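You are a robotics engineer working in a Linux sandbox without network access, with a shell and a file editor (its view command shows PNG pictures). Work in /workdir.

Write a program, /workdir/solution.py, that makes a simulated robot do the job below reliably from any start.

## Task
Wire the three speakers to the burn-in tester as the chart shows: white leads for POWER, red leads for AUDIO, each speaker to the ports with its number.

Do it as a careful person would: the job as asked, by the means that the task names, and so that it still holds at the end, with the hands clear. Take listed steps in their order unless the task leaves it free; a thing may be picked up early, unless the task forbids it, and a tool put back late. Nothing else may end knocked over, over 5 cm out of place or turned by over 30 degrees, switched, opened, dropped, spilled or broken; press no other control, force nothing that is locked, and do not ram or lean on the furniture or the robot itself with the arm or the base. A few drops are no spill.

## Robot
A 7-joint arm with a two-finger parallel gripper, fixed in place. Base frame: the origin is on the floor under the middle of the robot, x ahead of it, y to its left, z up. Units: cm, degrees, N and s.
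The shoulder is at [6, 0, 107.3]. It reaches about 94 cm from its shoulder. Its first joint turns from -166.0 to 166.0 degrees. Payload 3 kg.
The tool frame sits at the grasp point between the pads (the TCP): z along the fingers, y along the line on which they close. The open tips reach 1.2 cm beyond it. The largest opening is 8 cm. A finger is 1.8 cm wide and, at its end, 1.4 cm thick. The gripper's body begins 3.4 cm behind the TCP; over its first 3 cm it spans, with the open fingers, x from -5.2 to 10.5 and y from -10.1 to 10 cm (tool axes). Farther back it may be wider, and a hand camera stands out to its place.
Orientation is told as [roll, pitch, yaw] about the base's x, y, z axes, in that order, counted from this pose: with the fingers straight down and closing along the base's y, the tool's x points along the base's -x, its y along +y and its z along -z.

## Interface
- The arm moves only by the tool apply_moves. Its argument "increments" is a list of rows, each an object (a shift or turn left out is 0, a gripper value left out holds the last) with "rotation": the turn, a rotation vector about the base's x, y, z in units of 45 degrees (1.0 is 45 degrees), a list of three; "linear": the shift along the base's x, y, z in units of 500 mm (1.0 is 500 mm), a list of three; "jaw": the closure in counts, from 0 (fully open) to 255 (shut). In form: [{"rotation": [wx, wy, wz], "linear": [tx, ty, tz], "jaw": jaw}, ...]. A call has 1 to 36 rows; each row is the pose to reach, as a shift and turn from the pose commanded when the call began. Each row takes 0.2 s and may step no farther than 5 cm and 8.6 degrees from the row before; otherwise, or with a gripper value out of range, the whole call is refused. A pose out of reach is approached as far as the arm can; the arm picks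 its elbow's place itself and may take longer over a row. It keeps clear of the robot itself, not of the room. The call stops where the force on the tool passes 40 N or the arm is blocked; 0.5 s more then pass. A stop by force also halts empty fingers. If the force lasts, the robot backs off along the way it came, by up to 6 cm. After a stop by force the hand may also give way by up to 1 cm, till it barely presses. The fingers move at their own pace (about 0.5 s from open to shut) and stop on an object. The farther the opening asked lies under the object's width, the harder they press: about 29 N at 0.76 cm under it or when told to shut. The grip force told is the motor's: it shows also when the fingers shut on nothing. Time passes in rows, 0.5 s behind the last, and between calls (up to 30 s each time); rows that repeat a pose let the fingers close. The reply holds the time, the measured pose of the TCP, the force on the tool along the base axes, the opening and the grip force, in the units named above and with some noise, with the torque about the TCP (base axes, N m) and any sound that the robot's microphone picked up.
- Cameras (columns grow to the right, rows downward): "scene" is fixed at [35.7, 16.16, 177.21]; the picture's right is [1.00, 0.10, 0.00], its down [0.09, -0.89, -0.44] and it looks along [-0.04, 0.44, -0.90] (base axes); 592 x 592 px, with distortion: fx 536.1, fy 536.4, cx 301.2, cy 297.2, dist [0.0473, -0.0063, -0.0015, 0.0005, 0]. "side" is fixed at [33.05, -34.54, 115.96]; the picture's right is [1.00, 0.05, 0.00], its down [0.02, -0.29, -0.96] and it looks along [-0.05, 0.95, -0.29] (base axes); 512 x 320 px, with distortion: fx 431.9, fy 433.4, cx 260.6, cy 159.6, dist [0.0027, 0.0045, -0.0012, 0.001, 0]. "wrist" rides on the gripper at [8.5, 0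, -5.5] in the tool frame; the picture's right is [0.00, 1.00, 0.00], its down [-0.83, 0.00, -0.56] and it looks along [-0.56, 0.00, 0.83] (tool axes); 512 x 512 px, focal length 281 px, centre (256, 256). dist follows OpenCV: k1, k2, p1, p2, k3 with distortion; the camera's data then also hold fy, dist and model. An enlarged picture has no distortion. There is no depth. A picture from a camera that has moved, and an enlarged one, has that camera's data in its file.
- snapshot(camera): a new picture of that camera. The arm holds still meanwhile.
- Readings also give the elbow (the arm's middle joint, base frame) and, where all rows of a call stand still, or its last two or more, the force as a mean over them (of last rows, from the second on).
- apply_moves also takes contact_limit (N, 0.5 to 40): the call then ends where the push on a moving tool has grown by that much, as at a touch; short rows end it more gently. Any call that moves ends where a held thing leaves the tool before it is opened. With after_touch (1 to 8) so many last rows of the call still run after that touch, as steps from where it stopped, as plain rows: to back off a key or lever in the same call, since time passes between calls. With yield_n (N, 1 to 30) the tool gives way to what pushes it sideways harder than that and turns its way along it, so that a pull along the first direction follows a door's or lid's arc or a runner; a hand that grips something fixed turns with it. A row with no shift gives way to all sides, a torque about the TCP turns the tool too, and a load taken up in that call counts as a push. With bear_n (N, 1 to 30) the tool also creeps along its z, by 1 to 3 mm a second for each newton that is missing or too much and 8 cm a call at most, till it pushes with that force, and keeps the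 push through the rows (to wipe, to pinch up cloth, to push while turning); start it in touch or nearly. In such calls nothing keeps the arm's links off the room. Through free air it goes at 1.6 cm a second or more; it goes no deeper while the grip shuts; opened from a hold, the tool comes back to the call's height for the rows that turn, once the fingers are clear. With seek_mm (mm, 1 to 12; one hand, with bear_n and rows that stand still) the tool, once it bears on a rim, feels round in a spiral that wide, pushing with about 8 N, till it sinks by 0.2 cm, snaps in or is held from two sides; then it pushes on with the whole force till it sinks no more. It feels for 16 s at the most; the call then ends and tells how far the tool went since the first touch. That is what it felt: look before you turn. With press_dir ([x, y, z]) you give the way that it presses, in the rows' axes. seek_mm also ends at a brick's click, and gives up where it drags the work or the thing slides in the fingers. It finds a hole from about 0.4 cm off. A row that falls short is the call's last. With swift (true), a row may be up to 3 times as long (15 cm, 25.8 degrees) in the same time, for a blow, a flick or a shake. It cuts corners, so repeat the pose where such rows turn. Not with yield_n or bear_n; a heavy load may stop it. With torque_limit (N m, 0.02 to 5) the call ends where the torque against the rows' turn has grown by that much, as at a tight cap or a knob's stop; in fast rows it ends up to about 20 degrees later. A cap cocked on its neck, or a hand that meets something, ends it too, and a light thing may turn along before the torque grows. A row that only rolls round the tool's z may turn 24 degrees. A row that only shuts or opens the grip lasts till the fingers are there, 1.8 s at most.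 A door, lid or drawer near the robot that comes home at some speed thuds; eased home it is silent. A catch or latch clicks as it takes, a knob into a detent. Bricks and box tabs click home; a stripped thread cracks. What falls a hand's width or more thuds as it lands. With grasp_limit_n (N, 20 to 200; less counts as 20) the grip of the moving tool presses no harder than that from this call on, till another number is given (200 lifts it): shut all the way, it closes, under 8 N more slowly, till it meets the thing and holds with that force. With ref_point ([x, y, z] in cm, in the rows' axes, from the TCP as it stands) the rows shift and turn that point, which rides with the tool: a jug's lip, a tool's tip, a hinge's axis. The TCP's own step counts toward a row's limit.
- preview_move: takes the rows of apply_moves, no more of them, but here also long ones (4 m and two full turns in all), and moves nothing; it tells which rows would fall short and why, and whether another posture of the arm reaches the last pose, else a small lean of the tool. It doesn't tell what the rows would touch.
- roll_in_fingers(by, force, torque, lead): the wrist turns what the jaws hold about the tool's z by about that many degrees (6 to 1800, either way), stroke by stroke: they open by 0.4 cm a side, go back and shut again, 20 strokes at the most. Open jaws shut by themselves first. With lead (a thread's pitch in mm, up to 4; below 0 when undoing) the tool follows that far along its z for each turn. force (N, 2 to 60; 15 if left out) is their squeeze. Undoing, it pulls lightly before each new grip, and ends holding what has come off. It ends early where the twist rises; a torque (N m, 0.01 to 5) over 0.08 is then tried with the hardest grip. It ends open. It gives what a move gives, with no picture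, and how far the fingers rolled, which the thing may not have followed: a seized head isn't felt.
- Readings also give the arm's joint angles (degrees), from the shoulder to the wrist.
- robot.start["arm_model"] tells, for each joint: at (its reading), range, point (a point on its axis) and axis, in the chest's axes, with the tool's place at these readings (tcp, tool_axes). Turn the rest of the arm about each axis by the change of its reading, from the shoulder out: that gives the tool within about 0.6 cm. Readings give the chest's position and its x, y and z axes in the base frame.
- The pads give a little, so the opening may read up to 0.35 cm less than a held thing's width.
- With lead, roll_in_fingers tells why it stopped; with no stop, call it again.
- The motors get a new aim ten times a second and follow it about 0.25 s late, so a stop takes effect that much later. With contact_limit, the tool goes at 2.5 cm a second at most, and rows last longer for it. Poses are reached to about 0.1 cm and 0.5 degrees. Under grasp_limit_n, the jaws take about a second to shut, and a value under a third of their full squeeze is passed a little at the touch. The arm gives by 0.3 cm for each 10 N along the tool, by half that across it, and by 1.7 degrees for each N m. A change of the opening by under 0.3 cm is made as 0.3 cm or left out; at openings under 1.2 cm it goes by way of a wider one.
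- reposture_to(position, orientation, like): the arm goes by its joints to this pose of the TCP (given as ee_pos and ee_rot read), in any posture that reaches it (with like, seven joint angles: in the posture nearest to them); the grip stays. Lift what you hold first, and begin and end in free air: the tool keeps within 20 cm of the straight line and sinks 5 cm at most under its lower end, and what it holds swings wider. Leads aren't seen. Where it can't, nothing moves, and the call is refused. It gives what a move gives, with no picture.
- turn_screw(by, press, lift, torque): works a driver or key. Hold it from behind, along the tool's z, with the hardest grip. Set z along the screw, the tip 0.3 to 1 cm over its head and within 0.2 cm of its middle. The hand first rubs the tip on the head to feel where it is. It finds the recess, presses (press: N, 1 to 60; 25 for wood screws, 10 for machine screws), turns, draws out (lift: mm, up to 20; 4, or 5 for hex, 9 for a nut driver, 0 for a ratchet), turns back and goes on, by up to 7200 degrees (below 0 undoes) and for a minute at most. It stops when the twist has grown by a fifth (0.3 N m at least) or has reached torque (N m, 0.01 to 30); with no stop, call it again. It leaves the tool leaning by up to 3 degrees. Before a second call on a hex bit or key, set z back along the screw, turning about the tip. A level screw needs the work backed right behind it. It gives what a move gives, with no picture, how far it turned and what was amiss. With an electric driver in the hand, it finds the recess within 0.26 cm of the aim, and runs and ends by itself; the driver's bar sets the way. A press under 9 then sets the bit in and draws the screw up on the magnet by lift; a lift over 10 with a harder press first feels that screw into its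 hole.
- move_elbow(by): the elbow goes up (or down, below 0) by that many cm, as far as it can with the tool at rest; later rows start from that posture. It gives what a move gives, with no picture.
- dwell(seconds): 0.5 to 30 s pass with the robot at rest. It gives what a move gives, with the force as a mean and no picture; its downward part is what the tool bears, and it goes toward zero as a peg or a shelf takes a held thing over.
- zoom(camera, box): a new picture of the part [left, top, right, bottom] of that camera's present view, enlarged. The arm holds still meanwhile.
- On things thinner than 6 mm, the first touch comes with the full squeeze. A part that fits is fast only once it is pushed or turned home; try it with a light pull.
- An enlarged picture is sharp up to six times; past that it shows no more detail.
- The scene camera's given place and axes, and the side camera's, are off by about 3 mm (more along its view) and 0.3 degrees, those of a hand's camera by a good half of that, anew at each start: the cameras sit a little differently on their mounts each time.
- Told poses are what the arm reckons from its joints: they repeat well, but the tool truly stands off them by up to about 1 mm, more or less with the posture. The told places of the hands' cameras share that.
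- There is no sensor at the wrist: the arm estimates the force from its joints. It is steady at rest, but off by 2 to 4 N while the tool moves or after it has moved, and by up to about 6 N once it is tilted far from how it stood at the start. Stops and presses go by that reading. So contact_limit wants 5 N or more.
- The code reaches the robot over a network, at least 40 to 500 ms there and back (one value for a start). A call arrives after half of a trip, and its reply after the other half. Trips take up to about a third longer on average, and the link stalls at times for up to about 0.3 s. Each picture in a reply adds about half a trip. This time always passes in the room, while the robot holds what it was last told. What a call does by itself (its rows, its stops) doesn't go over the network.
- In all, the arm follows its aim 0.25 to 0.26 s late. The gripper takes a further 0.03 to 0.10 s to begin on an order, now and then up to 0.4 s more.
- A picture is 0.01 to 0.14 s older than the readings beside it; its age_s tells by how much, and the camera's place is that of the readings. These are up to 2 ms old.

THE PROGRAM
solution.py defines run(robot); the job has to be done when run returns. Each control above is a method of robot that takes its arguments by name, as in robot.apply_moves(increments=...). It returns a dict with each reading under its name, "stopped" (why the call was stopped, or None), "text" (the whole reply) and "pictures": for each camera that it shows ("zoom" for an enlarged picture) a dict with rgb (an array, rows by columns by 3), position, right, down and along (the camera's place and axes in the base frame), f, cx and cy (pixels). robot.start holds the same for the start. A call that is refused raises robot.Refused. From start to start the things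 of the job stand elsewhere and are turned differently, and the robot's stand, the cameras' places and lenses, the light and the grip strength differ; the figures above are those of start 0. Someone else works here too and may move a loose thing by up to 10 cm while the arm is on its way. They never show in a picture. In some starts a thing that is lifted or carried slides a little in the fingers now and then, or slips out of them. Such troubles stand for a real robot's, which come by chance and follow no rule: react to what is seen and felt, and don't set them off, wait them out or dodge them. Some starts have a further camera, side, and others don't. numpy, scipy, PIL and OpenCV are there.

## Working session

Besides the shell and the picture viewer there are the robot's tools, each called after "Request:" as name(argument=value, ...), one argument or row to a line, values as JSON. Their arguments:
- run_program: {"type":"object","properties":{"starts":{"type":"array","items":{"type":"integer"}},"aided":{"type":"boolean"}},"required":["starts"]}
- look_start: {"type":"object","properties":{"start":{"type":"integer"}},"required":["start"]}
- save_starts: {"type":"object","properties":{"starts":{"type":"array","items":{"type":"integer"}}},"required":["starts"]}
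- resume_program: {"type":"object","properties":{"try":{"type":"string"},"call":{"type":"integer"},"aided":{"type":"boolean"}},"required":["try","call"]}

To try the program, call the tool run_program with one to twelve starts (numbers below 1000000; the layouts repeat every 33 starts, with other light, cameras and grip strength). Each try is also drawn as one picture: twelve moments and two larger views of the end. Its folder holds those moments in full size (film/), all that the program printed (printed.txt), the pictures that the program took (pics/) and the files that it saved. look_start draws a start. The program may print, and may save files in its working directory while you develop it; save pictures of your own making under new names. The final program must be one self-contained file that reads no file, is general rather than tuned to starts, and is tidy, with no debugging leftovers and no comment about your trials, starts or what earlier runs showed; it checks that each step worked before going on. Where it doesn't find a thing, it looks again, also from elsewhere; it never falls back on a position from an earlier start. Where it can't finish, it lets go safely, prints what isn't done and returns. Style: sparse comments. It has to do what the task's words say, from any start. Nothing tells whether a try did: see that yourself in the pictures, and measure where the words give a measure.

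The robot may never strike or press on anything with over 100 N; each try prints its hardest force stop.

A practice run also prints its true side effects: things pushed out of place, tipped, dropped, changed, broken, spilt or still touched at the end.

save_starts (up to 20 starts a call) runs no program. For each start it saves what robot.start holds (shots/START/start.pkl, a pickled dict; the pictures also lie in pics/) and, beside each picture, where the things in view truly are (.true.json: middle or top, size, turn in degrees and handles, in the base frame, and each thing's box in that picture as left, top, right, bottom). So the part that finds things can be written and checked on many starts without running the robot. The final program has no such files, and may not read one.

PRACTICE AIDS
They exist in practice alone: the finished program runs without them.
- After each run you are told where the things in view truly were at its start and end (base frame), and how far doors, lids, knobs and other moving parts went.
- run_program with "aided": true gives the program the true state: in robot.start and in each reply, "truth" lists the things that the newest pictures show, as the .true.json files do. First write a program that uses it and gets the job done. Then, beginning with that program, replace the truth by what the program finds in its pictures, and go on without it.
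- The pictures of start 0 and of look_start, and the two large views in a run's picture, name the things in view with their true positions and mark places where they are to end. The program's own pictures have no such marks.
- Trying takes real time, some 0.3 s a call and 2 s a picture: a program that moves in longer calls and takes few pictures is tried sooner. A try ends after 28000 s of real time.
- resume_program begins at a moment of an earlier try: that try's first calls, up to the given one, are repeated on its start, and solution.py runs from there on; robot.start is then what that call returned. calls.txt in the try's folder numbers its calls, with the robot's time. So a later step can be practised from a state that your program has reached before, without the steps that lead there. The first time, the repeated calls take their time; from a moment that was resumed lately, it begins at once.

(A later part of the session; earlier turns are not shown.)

```bash
cd /workdir && cat src/10_arm.py src/20_view.py
```

```text
import itertools

import cv2
import numpy as np
from scipy import ndimage
from scipy.optimize import least_squares
from scipy.spatial import cKDTree
from scipy.spatial.transform import Rotation

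X, Y, Z = np.eye(3)
DOWN = np.diag([-1.0, 1.0, -1.0])


class Trouble(Exception):
    """A step did not work."""


def vec(*a):
    return np.array(a, float)


def unit(a):
    return a / np.maximum(np.linalg.norm(a, axis=-1, keepdims=True), 1e-9)


def wrap(deg):
    return (deg + 180) % 360 - 180


def turn(axis, deg):
    """Rotation matrices about coordinate axis 0, 1 or 2."""
    a = np.radians(deg)
    m = np.zeros(np.shape(a) + (3, 3))
    i, j = (axis + 1) % 3, (axis + 2) % 3
    m[..., axis, axis] = 1
    m[..., i, i] = m[..., j, j] = np.cos(a)
    m[..., j, i] = np.sin(a)
    m[..., i, j] = -np.sin(a)
    return m


def rotvec(m):
    return Rotation.from_matrix(m).as_rotvec(degrees=True)


def rotmat(v):
    return Rotation.from_rotvec(v, degrees=True).as_matrix()


# ---------------------------------------------------------------- kinematics

class Kinematics:
    UPPER, FORE, HAND = vec(8.25, 0, 31.6), vec(-8.25, 0, 38.4), vec(-8.8, 0, 20.7)
    MAST = vec(-17, 18)  # the stand's mast, from the shoulder

    def __init__(self, start):
        model = start["arm_model"]
        self.shoulder = vec(*start["chest position"]) + model["point"][1]
        self.low, self.high = np.array(model["range"], float).T

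    def forward(self, q):
        """TCP, tool axes and Jacobian (cm and radians) for rows of joint angles."""
        r, p, points, axes = np.tile(np.eye(3), (len(q), 1, 1)), np.tile(self.shoulder, (len(q), 1)), [], []
        for i, link in enumerate((0 * X, 0 * X, self.UPPER, self.FORE, 0 * X, self.HAND, 0 * X)):
            points.append(p)
            axes.append(r[:, :, 2 - i % 2])
            r = r @ turn(2 - i % 2, q[:, i])
            p = p + r @ link
        axes = np.array(axes)
        return p, r, np.concatenate([np.cross(axes, p - np.array(points)), 20 * axes], 2).transpose(1, 2, 0)

    def postures(self, p, r, step=3.0):
        """All joint angles within the ranges that reach a pose, sampled along the last joint."""
        q7 = np.arange(self.low[6], self.high[6], step)
        r6 = r @ turn(2, -q7)
        d = np.einsum("nji,nj->ni", r6, p - r6 @ self.HAND - self.shoulder)
        a, b = np.linalg.norm(self.UPPER), np.linalg.norm(self.FORE)
        straight = np.arctan2(self.UPPER[0], self.UPPER[2]) - np.arctan2(self.FORE[0], self.FORE[2])
        found = []
        with np.errstate(invalid="ignore", divide="ignore"):
            q4 = np.degrees(straight + np.arccos(((d * d).sum(1) - a * a - b * b) / (2 * a * b)))
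            v = turn(1, -q4) @ self.UPPER + self.FORE
            for side in (1, -1):
                s5 = -d[:, 1] / v[:, 0]
                c5 = side * np.sqrt(1 - s5 * s5)
                q5 = np.degrees(np.arctan2(s5, c5))
                q6 = np.degrees(np.arctan2(v[:, 0] * c5, v[:, 2]) - np.arctan2(d[:, 0], d[:, 2]))
                q6 = wrap(q6 - 70) + 70
                r3 = r6 @ turn(1, -q6) @ turn(2, -q5) @ turn(1, -q4)
                for s in (1, -1):
                    q1 = np.arctan2(s * r3[:, 1, 2], s * r3[:, 0, 2])
                    q3 = np.arctan2(s * r3[:, 2, 1], -s * r3[:, 2, 0])
                    q2 = s * np.arccos(r3[:, 2, 2])
                    found.append(np.c_[np.degrees(np.c_[q1, q2, q3]), q4, q5, q6, q7])
            q = np.concatenate(found)
            return q[((q > self.low) & (q < self.high)).all(1)]

    def strain(self, q):
        """How awkward postures are: near a limit or a singularity, or with the elbow low, far back or by the mast."""
        room = np.minimum(q - self.low, self.high - q)
        x, y, z = (turn(2, q[:, 0]) @ turn(1, q[:, 1]) @ turn(2, q[:, 2]) @ self.UPPER).T
        agility = np.linalg.svd(self.forward(q)[2], compute_uv=False)[:, -1]
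        mast = np.hypot(x - self.MAST[0], y - self.MAST[1])
        return ((np.maximum(0, 20 - room) ** 2).sum(1) / 30 + (np.maximum(0, 14 - z) / 6) ** 2 + (32 - z) / 15
                + np.maximum(0, 15.5 - mast) ** 2 + (np.maximum(0, -x - 14) / 4) ** 2 + np.maximum(0, 4.5 - agility) ** 2)

    def worst_strain(self, q, path):
        """The arm follows a path with the least joint motion; this is the worst that it meets on the way."""
        worst = self.strain(q)
        for goal, goal_r in path:
            before, free = q, np.ones(q.shape, bool)
            for _ in range(4):
                p, r, jac = self.forward(q)
                miss = np.c_[goal - p, 20 * np.radians(rotvec(goal_r @ r.transpose(0, 2, 1)))]
                jac = jac * free[:, None]
                inverse = jac.transpose(0, 2, 1) @ np.linalg.inv(jac @ jac.transpose(0, 2, 1) + 0.05 * np.eye(6))
                q = q + np.clip(np.degrees((inverse @ miss[..., None])[..., 0]), -15, 15)
                free &= (q >= self.low) & (q <= self.high)
                q = np.clip(q, self.low, self.high)
            jerk = np.maximum(0, np.abs(q - before).max(1) - 15)
            worst = np.maximum(worst, self.strain(q) + jerk + 100 * (np.linalg.norm(miss, axis=1) > 0.6))
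        return worst


# ---------------------------------------------------------------- cameras

class View:
    """A picture with its camera: place p, and axes (right, down, along) as columns of r."""

    def __init__(self, data):
        self.rgb = data["rgb"]
        self.p = vec(*data["position"])
        u, _, v = np.linalg.svd(np.c_[data["right"], data["down"], data["along"]])
        self.r = u @ v
        self.f, self.c = data["f"], vec(data["cx"], data["cy"])
        self.lens = np.array([[self.f, 0, self.c[0]], [0, data.get("fy", self.f), self.c[1]], [0, 0, 1]])
        self.dist = np.array(data.get("dist", [0] * 5), float)

    def pixel(self, points):
        q = (np.asarray(points) - self.p) @ self.r
        return q[..., :2] / np.maximum(q[..., 2:], 1e-3) * self.f + self.c

    def ray(self, pixels):
        pixels = np.asarray(pixels, float)
        n = cv2.undistortPoints(pixels.reshape(-1, 1, 2), self.lens, self.dist).reshape(-1, 2)
        return (np.c_[n, np.ones(len(n))] @ self.r.T).reshape(pixels.shape[:-1] + (3,))

    def hit(self, pixels, axis, level):
        """Where the rays of pixels meet the plane on which a coordinate has this level."""
        ray = self.ray(pixels)
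        return self.p + ray * ((level - self.p[axis]) / ray[..., axis])[..., None]

    def shows(self, points, margin=0):
        uv = self.pixel(points)
        return ((uv > margin) & (uv < vec(*self.rgb.shape[1::-1]) - 1 - margin)).all(-1)

    def sample(self, points, image=None):
        uv = self.pixel(points).astype(np.float32)
        image = self.rgb if image is None else image
        return cv2.remap(image, uv[..., 0], uv[..., 1], cv2.INTER_LINEAR, borderMode=cv2.BORDER_REPLICATE)


def grid(origin, a, b, span_a, span_b, step):
    """Points of a plane, rows along b and columns along a."""
    s, t = (np.arange(lo, hi + step / 2, step) for lo, hi in (span_a, span_b))
    return origin + s[None, :, None] * a + t[:, None, None] * b


# ---------------------------------------------------------------- the arm

TOO_AWKWARD = 30.0


def hand(heading, lean):
    """Tool axes with the camera behind the fingers, which lean forward along the heading."""
    return turn(2, 90 + heading) @ turn(1, -lean) @ DOWN


def between(p0, r0, p1, r1, step=4.5, swing=8.0):
    w = rotvec(r1 @ r0.T)
    n = max(1, int(np.ceil(max(np.linalg.norm(p1 - p0) / step, np.linalg.norm(w) / swing))))
    return [(p0 + (p1 - p0) * k / n, rotmat(w * k / n) @ r0) for k in range(1, n + 1)]


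def route(stops):
    return [pose for a, b in zip(stops, stops[1:]) for pose in between(*a, *b)]


class Arm:
    """The robot, with all poses in a working frame that can be set."""

    def __init__(self, robot):
        self.robot, self.kin = robot, Kinematics(robot.start)
        self.origin, self.axes = np.zeros(3), np.eye(3)
        self.mount_shift, self.mount_turn = np.zeros(3), np.eye(3)
        self.read(robot.start)
        self.wrist = View(robot.start["pictures"]["wrist"])

    def read(self, reply):
        self.reply = reply
        self.p = (vec(*reply["ee_pos"]) - self.origin) @ self.axes
        self.r = self.axes.T @ Rotation.from_euler("xyz", reply["ee_rot"], degrees=True).as_matrix() @ DOWN
        self.q, self.width = vec(*reply["joint angles"]), reply["grip_width"]
        self.force = vec(*reply["force"]) @ self.axes
        self.stopped = reply["stopped"]
        self.holding = reply["grasp_force"] > 5 and self.width > 0.08

    def shift_frame(self, origin, yaw):
        self.origin, self.axes = self.origin + self.axes @ origin, self.axes @ turn(2, yaw)
        self.read(self.reply)

    def in_base(self, p, r):
        return self.origin + self.axes @ p, self.axes @ r

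    def rows(self, path, gap=None):
        rows = [{"linear": list(self.axes @ (p - self.p) / 50),
                 "rotation": list(self.axes @ rotvec(r @ self.r.T) / 45)} for p, r in path]
        for row in rows if gap is not None else ():
            row["jaw"] = int(np.clip(round(255 * (1 - gap / 8.1)), 0, 255))
        return rows

    def run(self, path, gap=None, **options):
        self.read(self.robot.apply_moves(increments=self.rows(path, gap), **options))
        if self.stopped and 'passed its limit' in self.stopped: note('FORCE', self.p, self.width, self.force, self.stopped[:70])

    def line(self, p, r=None, gap=None, step=4.5, rest=1, **options):
        path = between(self.p, self.r, p, self.r if r is None else r, step)
        self.run(path + path[-1:] * rest, gap, **options)

    def go(self, *stops, gap=None, **options):
        """Moves through free air, and makes sure of getting there."""
        path = route([(self.p, self.r), *stops])
        while path:
            start, part, path = (self.p, self.r), path[:34], path[34:]
            self.run(between(*start, *part[0])[:-1] + part + part[-1:] * (not path), gap, **options)
            if self.stopped or np.linalg.norm(self.p - part[-1][0]) > 1 or np.linalg.norm(rotvec(self.r @ part[-1][1].T)) > 3:
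                raise Trouble("the arm did not get where it was sent")

    def best_posture(self, stops):
        """Strain and joint angles of the posture to begin these stops in."""
        q = self.kin.postures(*self.in_base(*stops[0]))
        if not len(q):
            return np.inf, None
        far = np.abs(q - self.q).max(1) / 80
        order = np.argsort(self.kin.strain(q) + far)[:60]
        strain = self.kin.worst_strain(q[order], [self.in_base(*pose) for pose in route(stops)])
        best = (strain + far[order]).argmin()
        return strain[best], q[order[best]]

    def strain_from_here(self, stops):
        return self.kin.worst_strain(self.q[None], [self.in_base(*pose) for pose in route([(self.p, self.r), *stops])])[0]

    def grip(self, gap):
        self.line(self.p, gap=gap)

    def repose(self, p, r, like):
        p, r = self.in_base(p, r)
        angles = Rotation.from_matrix(r @ DOWN).as_euler("xyz", degrees=True)
        try:
            self.read(self.robot.reposture_to(position=list(p), orientation=list(angles), like=list(like)))
        except self.robot.Refused:
            note('refused', self.q, like)
            return False
        if self.stopped:
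            raise Trouble("the arm was stopped on its way")
        return True

    def pose_at(self, q):
        p, r, _ = self.kin.forward(q[None])
        return (p[0] - self.origin) @ self.axes, self.axes.T @ r[0]

    def round_the_mast(self):
        """For an arm that starts behind the mast: leans away from it and passes it with the forearm upright."""
        self.line(self.p + vec(-10, -2, 0) @ self.axes)
        for goal in ((130, -30, 45, 110, 0, 80), (130, -30, 45, 25, 0, 40), (130, -30, -60, 25, 0, 40), (110, -30, -60, 110, 0, 80)):
            goal = vec(*goal, 60)
            for q in np.linspace(self.q, goal, int(np.abs(goal - self.q).max() / 25) + 2)[1:]:
                self.repose(*self.pose_at(q), q)
                note('round', q, self.q)

    def begin(self, stops, posture):
        """Goes to the first of these stops, in a posture from which the others can be reached."""
        if self.repose(*stops[0], posture):
            return
        for part in (0.5, 0.3, 0.7):
            q = self.q + part * (posture - self.q)
            p, r = self.pose_at(q)
            if self.repose(vec(p[0], min(p[1], -12), max(p[2], 32)), r, q) and self.repose(*stops[0], posture):
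                return
        self.go(stops[0])
        if not self.repose(*stops[0], posture) and self.strain_from_here(stops) > TOO_AWKWARD:
            raise Trouble("the arm found no posture for the move")

    def view(self, data):
        view = View(data)
        view.p = (view.p + view.r @ self.mount_shift - self.origin) @ self.axes
        view.r = self.axes.T @ view.r @ self.mount_turn
        return view

    def photo(self):
        return self.view(self.robot.snapshot(camera="wrist")["pictures"]["wrist"])

    def zoom_pixel(self, centre, times):
        size = self.wrist.rgb.shape[0]
        half = int(size / times / 2)
        x, y = (int(v) for v in np.clip(centre, half, size - half))
        return self.view(self.robot.zoom(camera="wrist", box=[x - half, y - half, x + half, y + half])["pictures"]["zoom"])

    def zoom(self, point, times):
        q = ((point - self.p) @ self.r - EYE[0]) @ EYE[1]
        return self.zoom_pixel(q[:2] / q[2] * self.wrist.f + self.wrist.c, times)


PAD_CORNER = vec(1.04, 0.81, -0.76)
EYE = vec(8.5, 0, -5.55), np.c_[Y, -0.827 * X - 0.5622 * Z, -0.5622 * X + 0.827 * Z]


def pad_corner(view, side):
    """Pixel of the pointed outer corner of a dark finger pad."""
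    value = cv2.GaussianBlur(view.rgb.max(2).astype(np.float32), (0, 0), 1)
    level = np.percentile(value, 10)
    for _ in range(2):
        _, labels, stats, _ = cv2.connectedComponentsWithStats((value < 1.45 * level + 8).astype(np.uint8))
        pad = labels == 1 + stats[1:, 4].argmax()
        level = np.percentile(value[pad], 65)
    rows, cols = np.nonzero(pad[150:400])
    if not len(rows):
        return np.zeros(2)
    tip = cols * side >= (cols * side).max() - 1
    return vec((cols * side).max() * side, 150 + rows[tip].mean())


def fit_mount(sights):
    """Shift and turn of the hand camera off its told place, from pad corners at known openings; and the worst miss."""
    seen = [pad_corner(view, side) for view, side, _ in sights]

    def misses(x):
        out = []
        for (view, side, width), pixel in zip(sights, seen):
            corner = PAD_CORNER * vec(1, side, 1) + side * width / 2 * Y
            q = ((corner - EYE[0]) @ EYE[1] - x[:3]) @ turn(2, x[3])
            out += list(q[:2] / q[2] * view.f + view.c - pixel)
        return out
    fit = least_squares(misses, np.zeros(4))
    return fit.x[:3], turn(2, fit.x[3]), np.abs(fit.fun).max()
```

```bash
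cd /workdir && cat src/30_tester.py src/40_leads.py
```

```text
# ---------------------------------------------------------------- the tester
# Its frame: x to the right along its face, y into it, z up from the mat.

BUTTONS, BUTTON_SPAN = vec(-1.7, 2.6, 15.3), 22.4


def find_buttons(view, level):
    """The tester's origin and yaw from the speakers' row of three orange buttons at about this level, or None."""
    hsv = cv2.cvtColor(view.rgb, cv2.COLOR_RGB2HSV)
    _, _, stats, centres = cv2.connectedComponentsWithStats(cv2.inRange(hsv, (8, 140, 110), (19, 255, 255)))
    blobs = [i for i in np.argsort(-stats[:, 4])[:25] if i and stats[i, 4] > 8]
    best = None
    for a, b, c in itertools.permutations([view.hit(centres[i], 2, level) for i in blobs], 3):
        span, right = np.linalg.norm(a - c), unit(c - a)
        miss = abs(span - BUTTON_SPAN) / 2 + np.linalg.norm(a + c - 2 * b)
        inward = np.cross(Z, right)
        if miss < 2.5 and (best is None or miss < best[0]) and inward @ b > 0:
            middle = view.p + (b - view.p) * BUTTON_SPAN / span
            best = miss, middle - np.c_[right, inward, Z] @ BUTTONS, np.degrees(np.arctan2(right[1], right[0]))
    return best and best[1:]


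HOLE = {"wide": (1.3, 0.55), "slim": (0.95, 0.38), "red": (0.45, 0.45)}
LOW, HIGH = 3.1, 9.9
TESTER_PORTS = [("wide", vec(x, 0, LOW)) for x in (-13.1, -8.5, -3.9)] + [("red", vec(x, 0, LOW)) for x in (3.9, 8.5, 13.1)]
GROUPS = {"white": (0, 1, 2), "red": (5, 4, 3)}  # the ports in the order in which they are filled
SPEAKERS = (-11.2, 0.0, 11.2)
TESTER_OUTLINE = np.array([(s * x, y, z) for s in (1, -1) for x, y, z in
                           ((17.2, 0, 0), (19.7, 4, 0), (17.2, 0, 6), (16.5, 0, 17), (17, 14, 17))])


def plug_kind(side, index):
    return "red" if index in GROUPS["red"] else "wide" if side == "tester" else "slim"


def find_hole(view, kind, guess, reach):
    """The middle of a port on the face's plane near the guess, and how well it matches."""
    step, rim = 0.02, 0.06
    half = vec(*HOLE[kind]) / 2 + rim
    span = np.round((half + 0.14) / step) * step
    xz = np.abs(grid(0 * X, X, Z, (-span[0], span[0]), (-span[1], span[1]), step)[..., ::2])
    outside = np.linalg.norm(xz, axis=2) - half[0] if kind == "red" else (xz - half).max(2)
    pattern = np.clip(outside / 0.04 + 0.5, 0, 1).astype(np.float32)
    wide = span + reach
    red = view.sample(grid(guess, X, Z, (-wide[0], wide[0]), (-wide[1], wide[1]), step))[..., 0].astype(np.float32)
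    label = np.percentile(red, 75)
    _, score, _, at = cv2.minMaxLoc(cv2.matchTemplate(np.clip(red, 0.6 * label, 0.92 * label), pattern, cv2.TM_CCOEFF_NORMED))
    return guess + vec(at[0] * step - reach, 0, at[1] * step - reach), score


def fit_tester(views):
    """Shift and yaw of the tester against the working frame, from its six ports."""
    sights = []
    for view, (kind, port) in itertools.product(views, TESTER_PORTS):
        if view.shows(port, 45):
            place, score = find_hole(view, kind, port, 1.0)
            if score > 0.75:
                sights.append((view, port, view.pixel(place)))
    if len({port[0] for _, port, _ in sights}) < 4:
        raise Trouble("the tester's ports are not in sight")
    fit = least_squares(lambda x: np.concatenate([v.pixel(x[:3] + turn(2, x[3]) @ port) - uv for v, port, uv in sights]),
                        np.zeros(4), loss="soft_l1")
    return fit.x[:3], fit.x[3], np.median(np.abs(fit.fun))


# ---------------------------------------------------------------- seeing the leads

BODY, NECK, CABLE = 2.6, 1.0, 26.0
WIDTH = {"wide": 1.6, "slim": 1.2, "red": 1.04, "on edge": 0.9}
THICK = {"wide": 0.9, "slim": 0.8, "red": 1.04}
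TIP = {"wide": 0.9, "slim": 0.65, "red": 1.4, "on edge": 0.8}
COLOUR = {"wide": "white", "slim": "white", "red": "red", "on edge": "white"}
GRIPPED = {"wide": 1.52, "slim": 1.15, "red": 0.87}


def blur(image, sigma):
    return cv2.GaussianBlur(image.astype(np.float32), (0, 0), sigma)


def ramp(value, zero, one):
    return np.clip((value - zero) / (one - zero), 0, 1).astype(np.float32)


def disc(radius):
    return cv2.getStructuringElement(cv2.MORPH_ELLIPSE, (2 * int(radius) + 1,) * 2)


def direction(heading):
    a = np.radians(heading)
    return np.stack([-np.sin(a), np.cos(a)], -1)


def heading_of(d):
    return np.degrees(np.arctan2(-d[..., 0], d[..., 1]))


def placed(at, heading, local):
    """Points given as (ahead, to the left) of poses on the mat."""
    d = direction(heading)[..., None, :]
    return np.asarray(at)[..., None, :] + local[:, :1] * d + local[:, 1:] * d[..., ::-1] * vec(-1, 1)


def raised(xy, z):
    return np.concatenate([xy, np.full(np.shape(xy)[:-1] + (1,), z)], -1)


def resample(line, step):
    along = np.r_[0, np.cumsum(np.linalg.norm(np.diff(line, axis=0), axis=1))]
    marks = np.arange(0, along[-1], step)
    return np.c_[np.interp(marks, along, line[:, 0]), np.interp(marks, along, line[:, 1])]


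def patch(along, across):
    return np.array(list(itertools.product(along, across)), float)


class Plug:
    """A plug on the mat; at is the middle of its body."""

    def __init__(self, kind, at, heading, score=0.0):
        self.kind, self.at, self.heading, self.score = kind, np.asarray(at, float), float(wrap(heading)), score

    def point(self, forward):
        return self.at + forward * direction(self.heading)

    def local(self, points):
        """Points on the mat as (ahead, to the left) of the plug."""
        return (points - self.at) @ np.c_[direction(self.heading), direction(self.heading + 90)]

    def same_as(self, other, distance, angle):
        return np.linalg.norm(self.at - other.at) < distance and abs(wrap(self.heading - other.heading)) < angle


class Map:
    """Pictures from one place, laid out on the mat, with how white and how red each spot is."""

    def __init__(self, views, span_x, span_y, step, mat_edge=None, level=0.45):
        self.corner, self.step, self.eye, self.level = vec(span_x[0], span_y[0]), step, views[0].p, level
        points = grid(level * Z, X, Y, span_x, span_y, step)
        self.x, self.y = points[..., 0], points[..., 1]
        self.rgb, mat = np.zeros(points.shape, np.float32), np.ones(points.shape, np.float32)
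        self.seen = np.zeros(self.x.shape, bool)
        for view in views:
            rgb, inside = view.sample(points).astype(np.float32), view.shows(points, 1)
            self.rgb[inside], mat[inside] = rgb[inside], self.mat_colour(rgb, inside)[inside]
            self.seen |= inside
        r, g, b = blur(self.rgb, 0.04 / step).transpose(2, 0, 1) + 1
        self.bare = (r / b < 1.3 * mat[..., 0] / mat[..., 2]) & self.seen
        self.mat_edge = self.find_edges() if mat_edge is None else mat_edge
        self.shade = {"white": (g / mat[..., 1] - 1) / (np.minimum(2.0, 250 / mat[..., 1]) - 1), "red": (r - g) / mat[..., 1]}
        self.shade["white"] *= ramp(r / b, 0.6, 0.8)
        rim = self.y[:, 0] < self.mat_edge[1] + 0.1
        if rim.any():
            usual = np.median(b[rim & (self.y[:, 0] > self.mat_edge[1] - 1.6)], axis=0) if (rim & (self.y[:, 0] > self.mat_edge[1] - 1.6)).any() else b[0]
            usual = ndimage.median_filter(usual, int(7 / step), mode="mirror")
            self.shade["white"][rim] = (b[rim] - usual) / np.maximum(np.minimum(0.3 * usual, 252 - usual), 12)
        self.ink = {"white": ramp(self.shade["white"], 0.2, 0.7), "red": ramp((r - g) / (r + g), 0.12, 0.4)}
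        away = (abs(self.x) < 17.2) & (self.y > 0)
        if self.eye[2] > 25:
            outline = cv2.convexHull(self.cell(self.seen_at(TESTER_OUTLINE)).astype(np.int32))
            away |= cv2.fillConvexPoly(np.zeros(self.x.shape, np.uint8), outline, 1) > 0
        away |= ~self.seen | (self.x < self.mat_edge[0] + 0.15) | (self.y < self.mat_edge[1] - 1.9)
        solid = ~self.bare & ~away & (self.y > self.mat_edge[1])
        self.solid = cv2.morphologyEx(solid.astype(np.uint8), cv2.MORPH_OPEN, disc(2.0 / step))
        away |= cv2.dilate(self.solid, np.ones((int(0.9 / step),) * 2, np.uint8)) > 0
        for colour in self.ink:
            self.ink[colour][away] = 0
            self.shade[colour] = np.where(away, 0, np.maximum(self.shade[colour], 0)).astype(np.float32)
        self.hidden = away.astype(np.float32)
        self.leads = np.maximum(self.ink["white"], self.ink["red"])

    def mat_colour(self, rgb, inside):
        """The colour of the bare mat about each spot."""
        blue = (inside & (rgb[..., 2] > 1.4 * rgb[..., 0]) & (rgb[..., 2] > 50)).astype(np.float32)
        size = np.maximum((vec(*blue.shape[::-1]) * self.step * 2).astype(int), 2)
        weight, total = (blur(cv2.resize(a, size, interpolation=cv2.INTER_AREA), 4) for a in (blue, rgb * blue[..., None]))
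        mean = (rgb * blue[..., None]).sum((0, 1)) / max(blue.sum(), 1) + 1
        return cv2.resize(((total + 1e-3 * mean) / (weight[..., None] + 1e-3)).astype(np.float32), blue.shape[::-1])

    def find_edges(self):
        rows = self.bare[:, (self.x[0] > -30) & (self.x[0] < 40)].mean(1) > 0.3
        cols = self.bare[(self.y[:, 0] > -20) & (self.y[:, 0] < 0)].mean(0) > 0.3
        return vec(self.x[0, cols.argmax()], self.y[rows.argmax(), 0])

    def seen_at(self, points):
        """Where points in space show in the map."""
        return (self.eye + (points - self.eye) * (self.eye[2] - self.level) / (self.eye[2] - points[..., 2:]))[..., :2]

    def cell(self, xy):
        return (xy - self.corner) / self.step

    def read(self, image, xy):
        c = self.cell(xy)
        return ndimage.map_coordinates(image, [c[..., 1], c[..., 0]], order=1, mode="constant")

    def plug_score(self, kind, at, heading):
        ink, half, tip = self.ink[COLOUR[kind]], WIDTH[kind] / 2, BODY / 2 + TIP[kind]

        def mean(along, across):
            return self.read(ink, placed(at, heading, patch(along, across))).mean(-1)
        length = np.linspace(-1.05, 1.05, 5)
        flanks = np.stack([mean(length, [s * (half + 0.3)]) for s in (1, -1)])
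        shoulders = np.stack([mean([-2.0, -2.4], [s * max(half - 0.1, 0.55)]) for s in (1, -1)])
        beyond = mean([1.75, 2.2] if kind == "red" else [tip + 0.35, tip + 0.8], [-0.25, 0, 0.25])
        return (mean(length, [0.14 - half, half - 0.14]) + 0.5 * mean(length, [0]) + 0.5 * mean([-1.7, -2.1, -2.5, -2.9], [0]) - 1
                - 0.3 * flanks.min(0) - 0.2 * flanks.mean(0) - 0.2 * shoulders.min(0) - 0.1 * shoulders.mean(0) - 0.35 * beyond
                - 0.12 * (kind == "on edge"))

    def polish(self, kind, at, heading):
        moves = np.array(list(itertools.product((0, -1, 1), repeat=3)))
        for size in (0.2, 0.2, 0.1, 0.1, 0.05):
            ats, headings = at + size * moves[:, :2], heading + 25 * size * moves[:, 2]
            scores = self.plug_score(kind, ats, headings)
            near = np.exp((scores - scores.max()) / 0.02)
            at, heading = near @ ats / near.sum(), near @ headings / near.sum()
        return Plug(kind, at, heading, float(self.plug_score(kind, at[None], vec(heading))[0]))

    def plugs(self, kinds):
        """The plugs of these kinds, all of one colour, the clearest first."""
        every = max(1, int(round(0.24 / self.step)))
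        thick = blur(self.ink[COLOUR[kinds[0]]], 0.3 / self.step)[::every, ::every] > 0.66
        ats = np.c_[self.x[::every, ::every][thick], self.y[::every, ::every][thick]]
        headings, found = np.arange(0, 360, 12.0), []
        for kind in kinds if len(ats) else ():
            scores = self.plug_score(kind, ats[:, None], headings[None])
            for _ in range(14):
                i, j = np.unravel_index(scores.argmax(), scores.shape)
                if scores[i, j] < 0.35:
                    break
                found.append(self.polish(kind, ats[i], headings[j]))
                scores[np.linalg.norm(ats - ats[i], axis=1) < 0.9] = 0
        kept = []
        for plug in sorted(found, key=lambda p: -p.score):
            axis = placed(plug.at, plug.heading, patch([-1, 0, 1], [0]))
            if plug.score > 0.5 and all(cKDTree(placed(k.at, k.heading, patch(np.linspace(-1.5, 1.3, 8), [0]))).query(axis)[0].min() > 0.7 for k in kept):
                kept.append(plug)
        return kept

    def breadth(self, plug):
        across = np.arange(-1.1, 1.11, 0.05)
        cuts = self.read(self.shade["white"], placed(plug.at, plug.heading, patch(np.linspace(-0.8, 0.8, 7), across)))
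        cuts = cuts.reshape(7, -1)
        return float(np.median(ramp(cuts / max(np.percentile(cuts, 75), 0.1), 0.6, 0.9).sum(1)) * 0.05)

    def trace(self, colour, start, heading, ends):
        """Follows a cable for its whole length; gives its best course and the best one to each of the plugs."""
        pace, bends = 0.5, vec(0, -6, 6, -13, 13, -22, 22, -34, 34)
        cover = np.maximum(self.ink[colour], np.maximum(0.75 * self.leads, 0.7 * self.hidden))
        fan = patch([0], [-0.3, -0.15, 0, 0.15, 0.3])
        at = np.repeat(placed(start, heading, fan), 5, 0)
        way = heading + np.tile(vec(-24, -12, 0, 12, 24), 5)
        cost, history, arrivals = np.zeros(25), [(at, None)], {}

        def course(n, i):
            points = []
            for places, parents in history[n::-1]:
                points.append(places[i])
                i = i if parents is None else parents[i]
            return np.array(points[::-1])
        for n in range(1, int((CABLE + 3.5) / pace)):
            parent = np.repeat(np.arange(len(at)), len(bends))
            bend = np.tile(bends, len(at))
            way = way[parent] + bend
            at = at[parent] + pace * direction(way)
            middle, left, right = self.read(self.shade[colour], placed(at, way, patch([0], [0, 0.26, -0.26]))).T
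            ridge = ramp((middle - np.maximum(left, right)) / np.maximum(middle, 0.3), -0.15, 0.25)
            gap = 1 - self.read(cover, placed(at, way, patch([-0.25, 0], [0]))).mean(1)
            cost = cost[parent] + 2.5 * gap + 0.25 * (1 - ridge) + (bend / 20) ** 2
            order = np.argsort(cost)
            order = order[cost[order] < cost[order[0]] + 12]
            key = np.round(np.c_[at / 0.18, way % 360 / 11]).astype(np.int64)[order] @ [10 ** 6, 10 ** 2, 1]
            keep = order[np.sort(np.unique(key, return_index=True)[1])[:400]]
            at, way, cost = at[keep], way[keep], cost[keep]
            history.append((at, parent[keep]))
            if n == int(CABLE / pace):
                loose_end = course(n, 0)
            for j, plug in enumerate(ends if n * pace > CABLE - 3.5 else ()):
                forward, aside = (vec(-BODY / 2 - NECK, 0) - plug.local(at)).T
                length = n * pace + forward
                total = (cost * CABLE / (n * pace) + (np.maximum(abs(length - CABLE) - 0.6, 0) / 0.6) ** 2 + (aside / 0.3) ** 2
                         + (wrap(way - plug.heading) / 35) ** 2 + 99 * (abs(forward) > 0.3))
                i = total.argmin()
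                if total[i] < min(30, arrivals.get(j, (30,))[0]):
                    arrivals[j] = total[i], course(n, i), length[i]
        return loose_end, arrivals


def front_edge(view, plug):
    """How far the front of a plug's body lies ahead of where it was thought to be."""
    ahead, left = (np.r_[direction(plug.heading + a), 0] for a in (0, 90))
    top = np.r_[plug.point(BODY / 2), THICK[plug.kind] - 0.03]
    strip = view.sample(grid(top, left, ahead, (-0.16, 0.16), (-1.0, 1.0), 0.02)).mean(1)
    tone = strip[:, 0] - strip[:, 1] if plug.kind == "red" else strip.sum(1)
    drop = -ndimage.gaussian_filter1d(tone, 1.5, order=1)
    first = np.argmax(drop > 0.4 * drop.max())
    return (first + drop[first:first + 6].argmax()) * 0.02 - 1.0


class End:
    """A free plug with its cable; the other end is in this port of the tester, or is the mate lying on the mat."""

    def __init__(self, colour, plug, cable, port=None, mate=None, margin=0.0):
        self.colour, self.plug, self.port, self.mate = colour, plug, port, mate
        self.line = np.array(([plug.at] if plug else []) + list(cable) + ([mate.at] if mate else []))
        self.margin, self.sure = margin, margin > 4
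        self.loose = self.sure and port is None
        self.over = []  # the leads that cross this one, and how surely they lie on top

    def same_lead(self, other):
        return other is self or self.mate is not None and other.plug is self.mate

    def burden(self):
        """What speaks against lifting this lead: loose ones on top of it would be carried off."""
        return sum(surely * (3 if other.port is not None else 14) for other, surely in self.over)


def crossings(a, b):
    a = resample(a, 0.1)
    apart = cKDTree(resample(b, 0.1)).query(a)[0]
    labels, count = ndimage.label(apart < 0.4)
    closest = [i for i, in ndimage.minimum_position(apart, labels, range(1, count + 1))] if count else []
    return [a[i] for i in closest if apart[i] < 0.1]


def dimming(view, end, other, at):
    """How much darker a cable is right beside another one, as it is where it passes under that one."""
    line = resample(end.line, 0.04)
    across = direction(heading_of(np.gradient(ndimage.gaussian_filter1d(line, 4, axis=0, mode="nearest"), axis=0)) + 90)
    apart = np.where(np.linalg.norm(line - at, axis=1) < 3, cKDTree(resample(other.line, 0.04)).query(line)[0], 9)
    cuts = raised(line[:, None] + across[:, None] * np.linspace(-0.08, 0.08, 5)[:, None], 0.45)
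    tone = view.sample(cuts)[..., 0 if end.colour == "red" else 2].max(1) + 1.0
    beside = tone[(apart > 0.15) & (apart < 0.45)]
    return 1 - np.percentile(beside, 25) / np.percentile(tone[apart < 1.2], 75) if len(beside) else 0.0


def find_ends(survey, colour, ports, loose, plugged, last_seen):
    """Pairs the plugs of one colour with the ports in use, and so many loose leads' plugs with each other."""
    seated = cKDTree(np.array([survey.seen_at(port - d * Y) for port in plugged for d in np.arange(0, 3, 0.3)] + [(99, 99)]))
    plugs = [plug for plug in survey.plugs(["wide", "slim", "on edge"] if colour == "white" else ["red"])
             if seated.query(plug.at)[0] > 0.9][:len(ports) + 2 * loose + 2]
    slimness = [ramp(survey.breadth(p), 1.55, 1.2) if colour == "white" else 0.0 for p in plugs]
    roots = [(survey.seen_at(TESTER_PORTS[i][1] - (BODY + NECK) * Y), 180.0) for i in ports]
    roots += [(p.point(-BODY / 2 - NECK), p.heading + 180) for p in plugs]
    traces = [survey.trace(colour, at, heading, plugs) for at, heading in roots]
    first = len(ports)

    def link(a, b):
        tries = [traces[a][1].get(b - first)] + [traces[b][1].get(a - first)] * (a >= first)
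        cost = min([t[0] for t in tries if t], default=99)
        if colour == "white":
            cost += 4 * (1 - (slimness[b - first] if a < first else abs(slimness[a - first] - slimness[b - first])))
        before = last_seen.get(ports[a]) if a < first else None
        if before and before.same_as(plugs[b - first], 0.8, 12):
            cost = min(cost, 20) - 6
        return cost

    def pairings(rest, spare):
        if not rest:
            yield 0.0, {}
            return
        a = rest[0]
        for cost, pairs in pairings(rest[1:], spare):
            yield cost + (20 if a < first else 3 + 10 * ramp(plugs[a - first].score, 0.5, 0.9)), pairs
        for b in rest[1:]:
            if b >= first and (a < first or spare) and link(a, b) < 30:
                for cost, pairs in pairings([n for n in rest[1:] if n != b], spare - (a >= first)):
                    yield cost + link(a, b), {a: b, b: a, **pairs}
    ranked = sorted(pairings(list(range(len(roots))), loose), key=lambda t: t[0])
    best, pairs = ranked[0]
    ends = []
    for a, plug in enumerate(plugs, first):
        b = pairs.get(a)
        margin = min([c for c, other in ranked if min(other.get(a, first), first) != min(pairs.get(a, first), first)] + [best + 30]) - best
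        if b is None:
            if plug.score > 0.8:
                plug.kind = plug.kind if colour == "red" else "slim" if slimness[a - first] > 0.5 else "wide"
                ends.append(End(colour, plug, traces[a][0], margin=margin * (loose > 0 and all(p in pairs for p in range(first)))))
            continue
        if a - first in traces[b][1]:
            cable = traces[b][1][a - first][1][::-1]
        else:
            cable = traces[a][0] if b < first else traces[a][1][b - first][1]
        if colour == "white":
            plug.kind = "slim" if b < first or survey.breadth(plug) < survey.breadth(plugs[b - first]) else "wide"
        ends.append(End(colour, plug, cable, ports[b] if b < first else None, None if b < first else plugs[b - first], margin))
    return ends + [End(colour, None, traces[a][0][::-1], ports[a]) for a in range(first) if a not in pairs]
```

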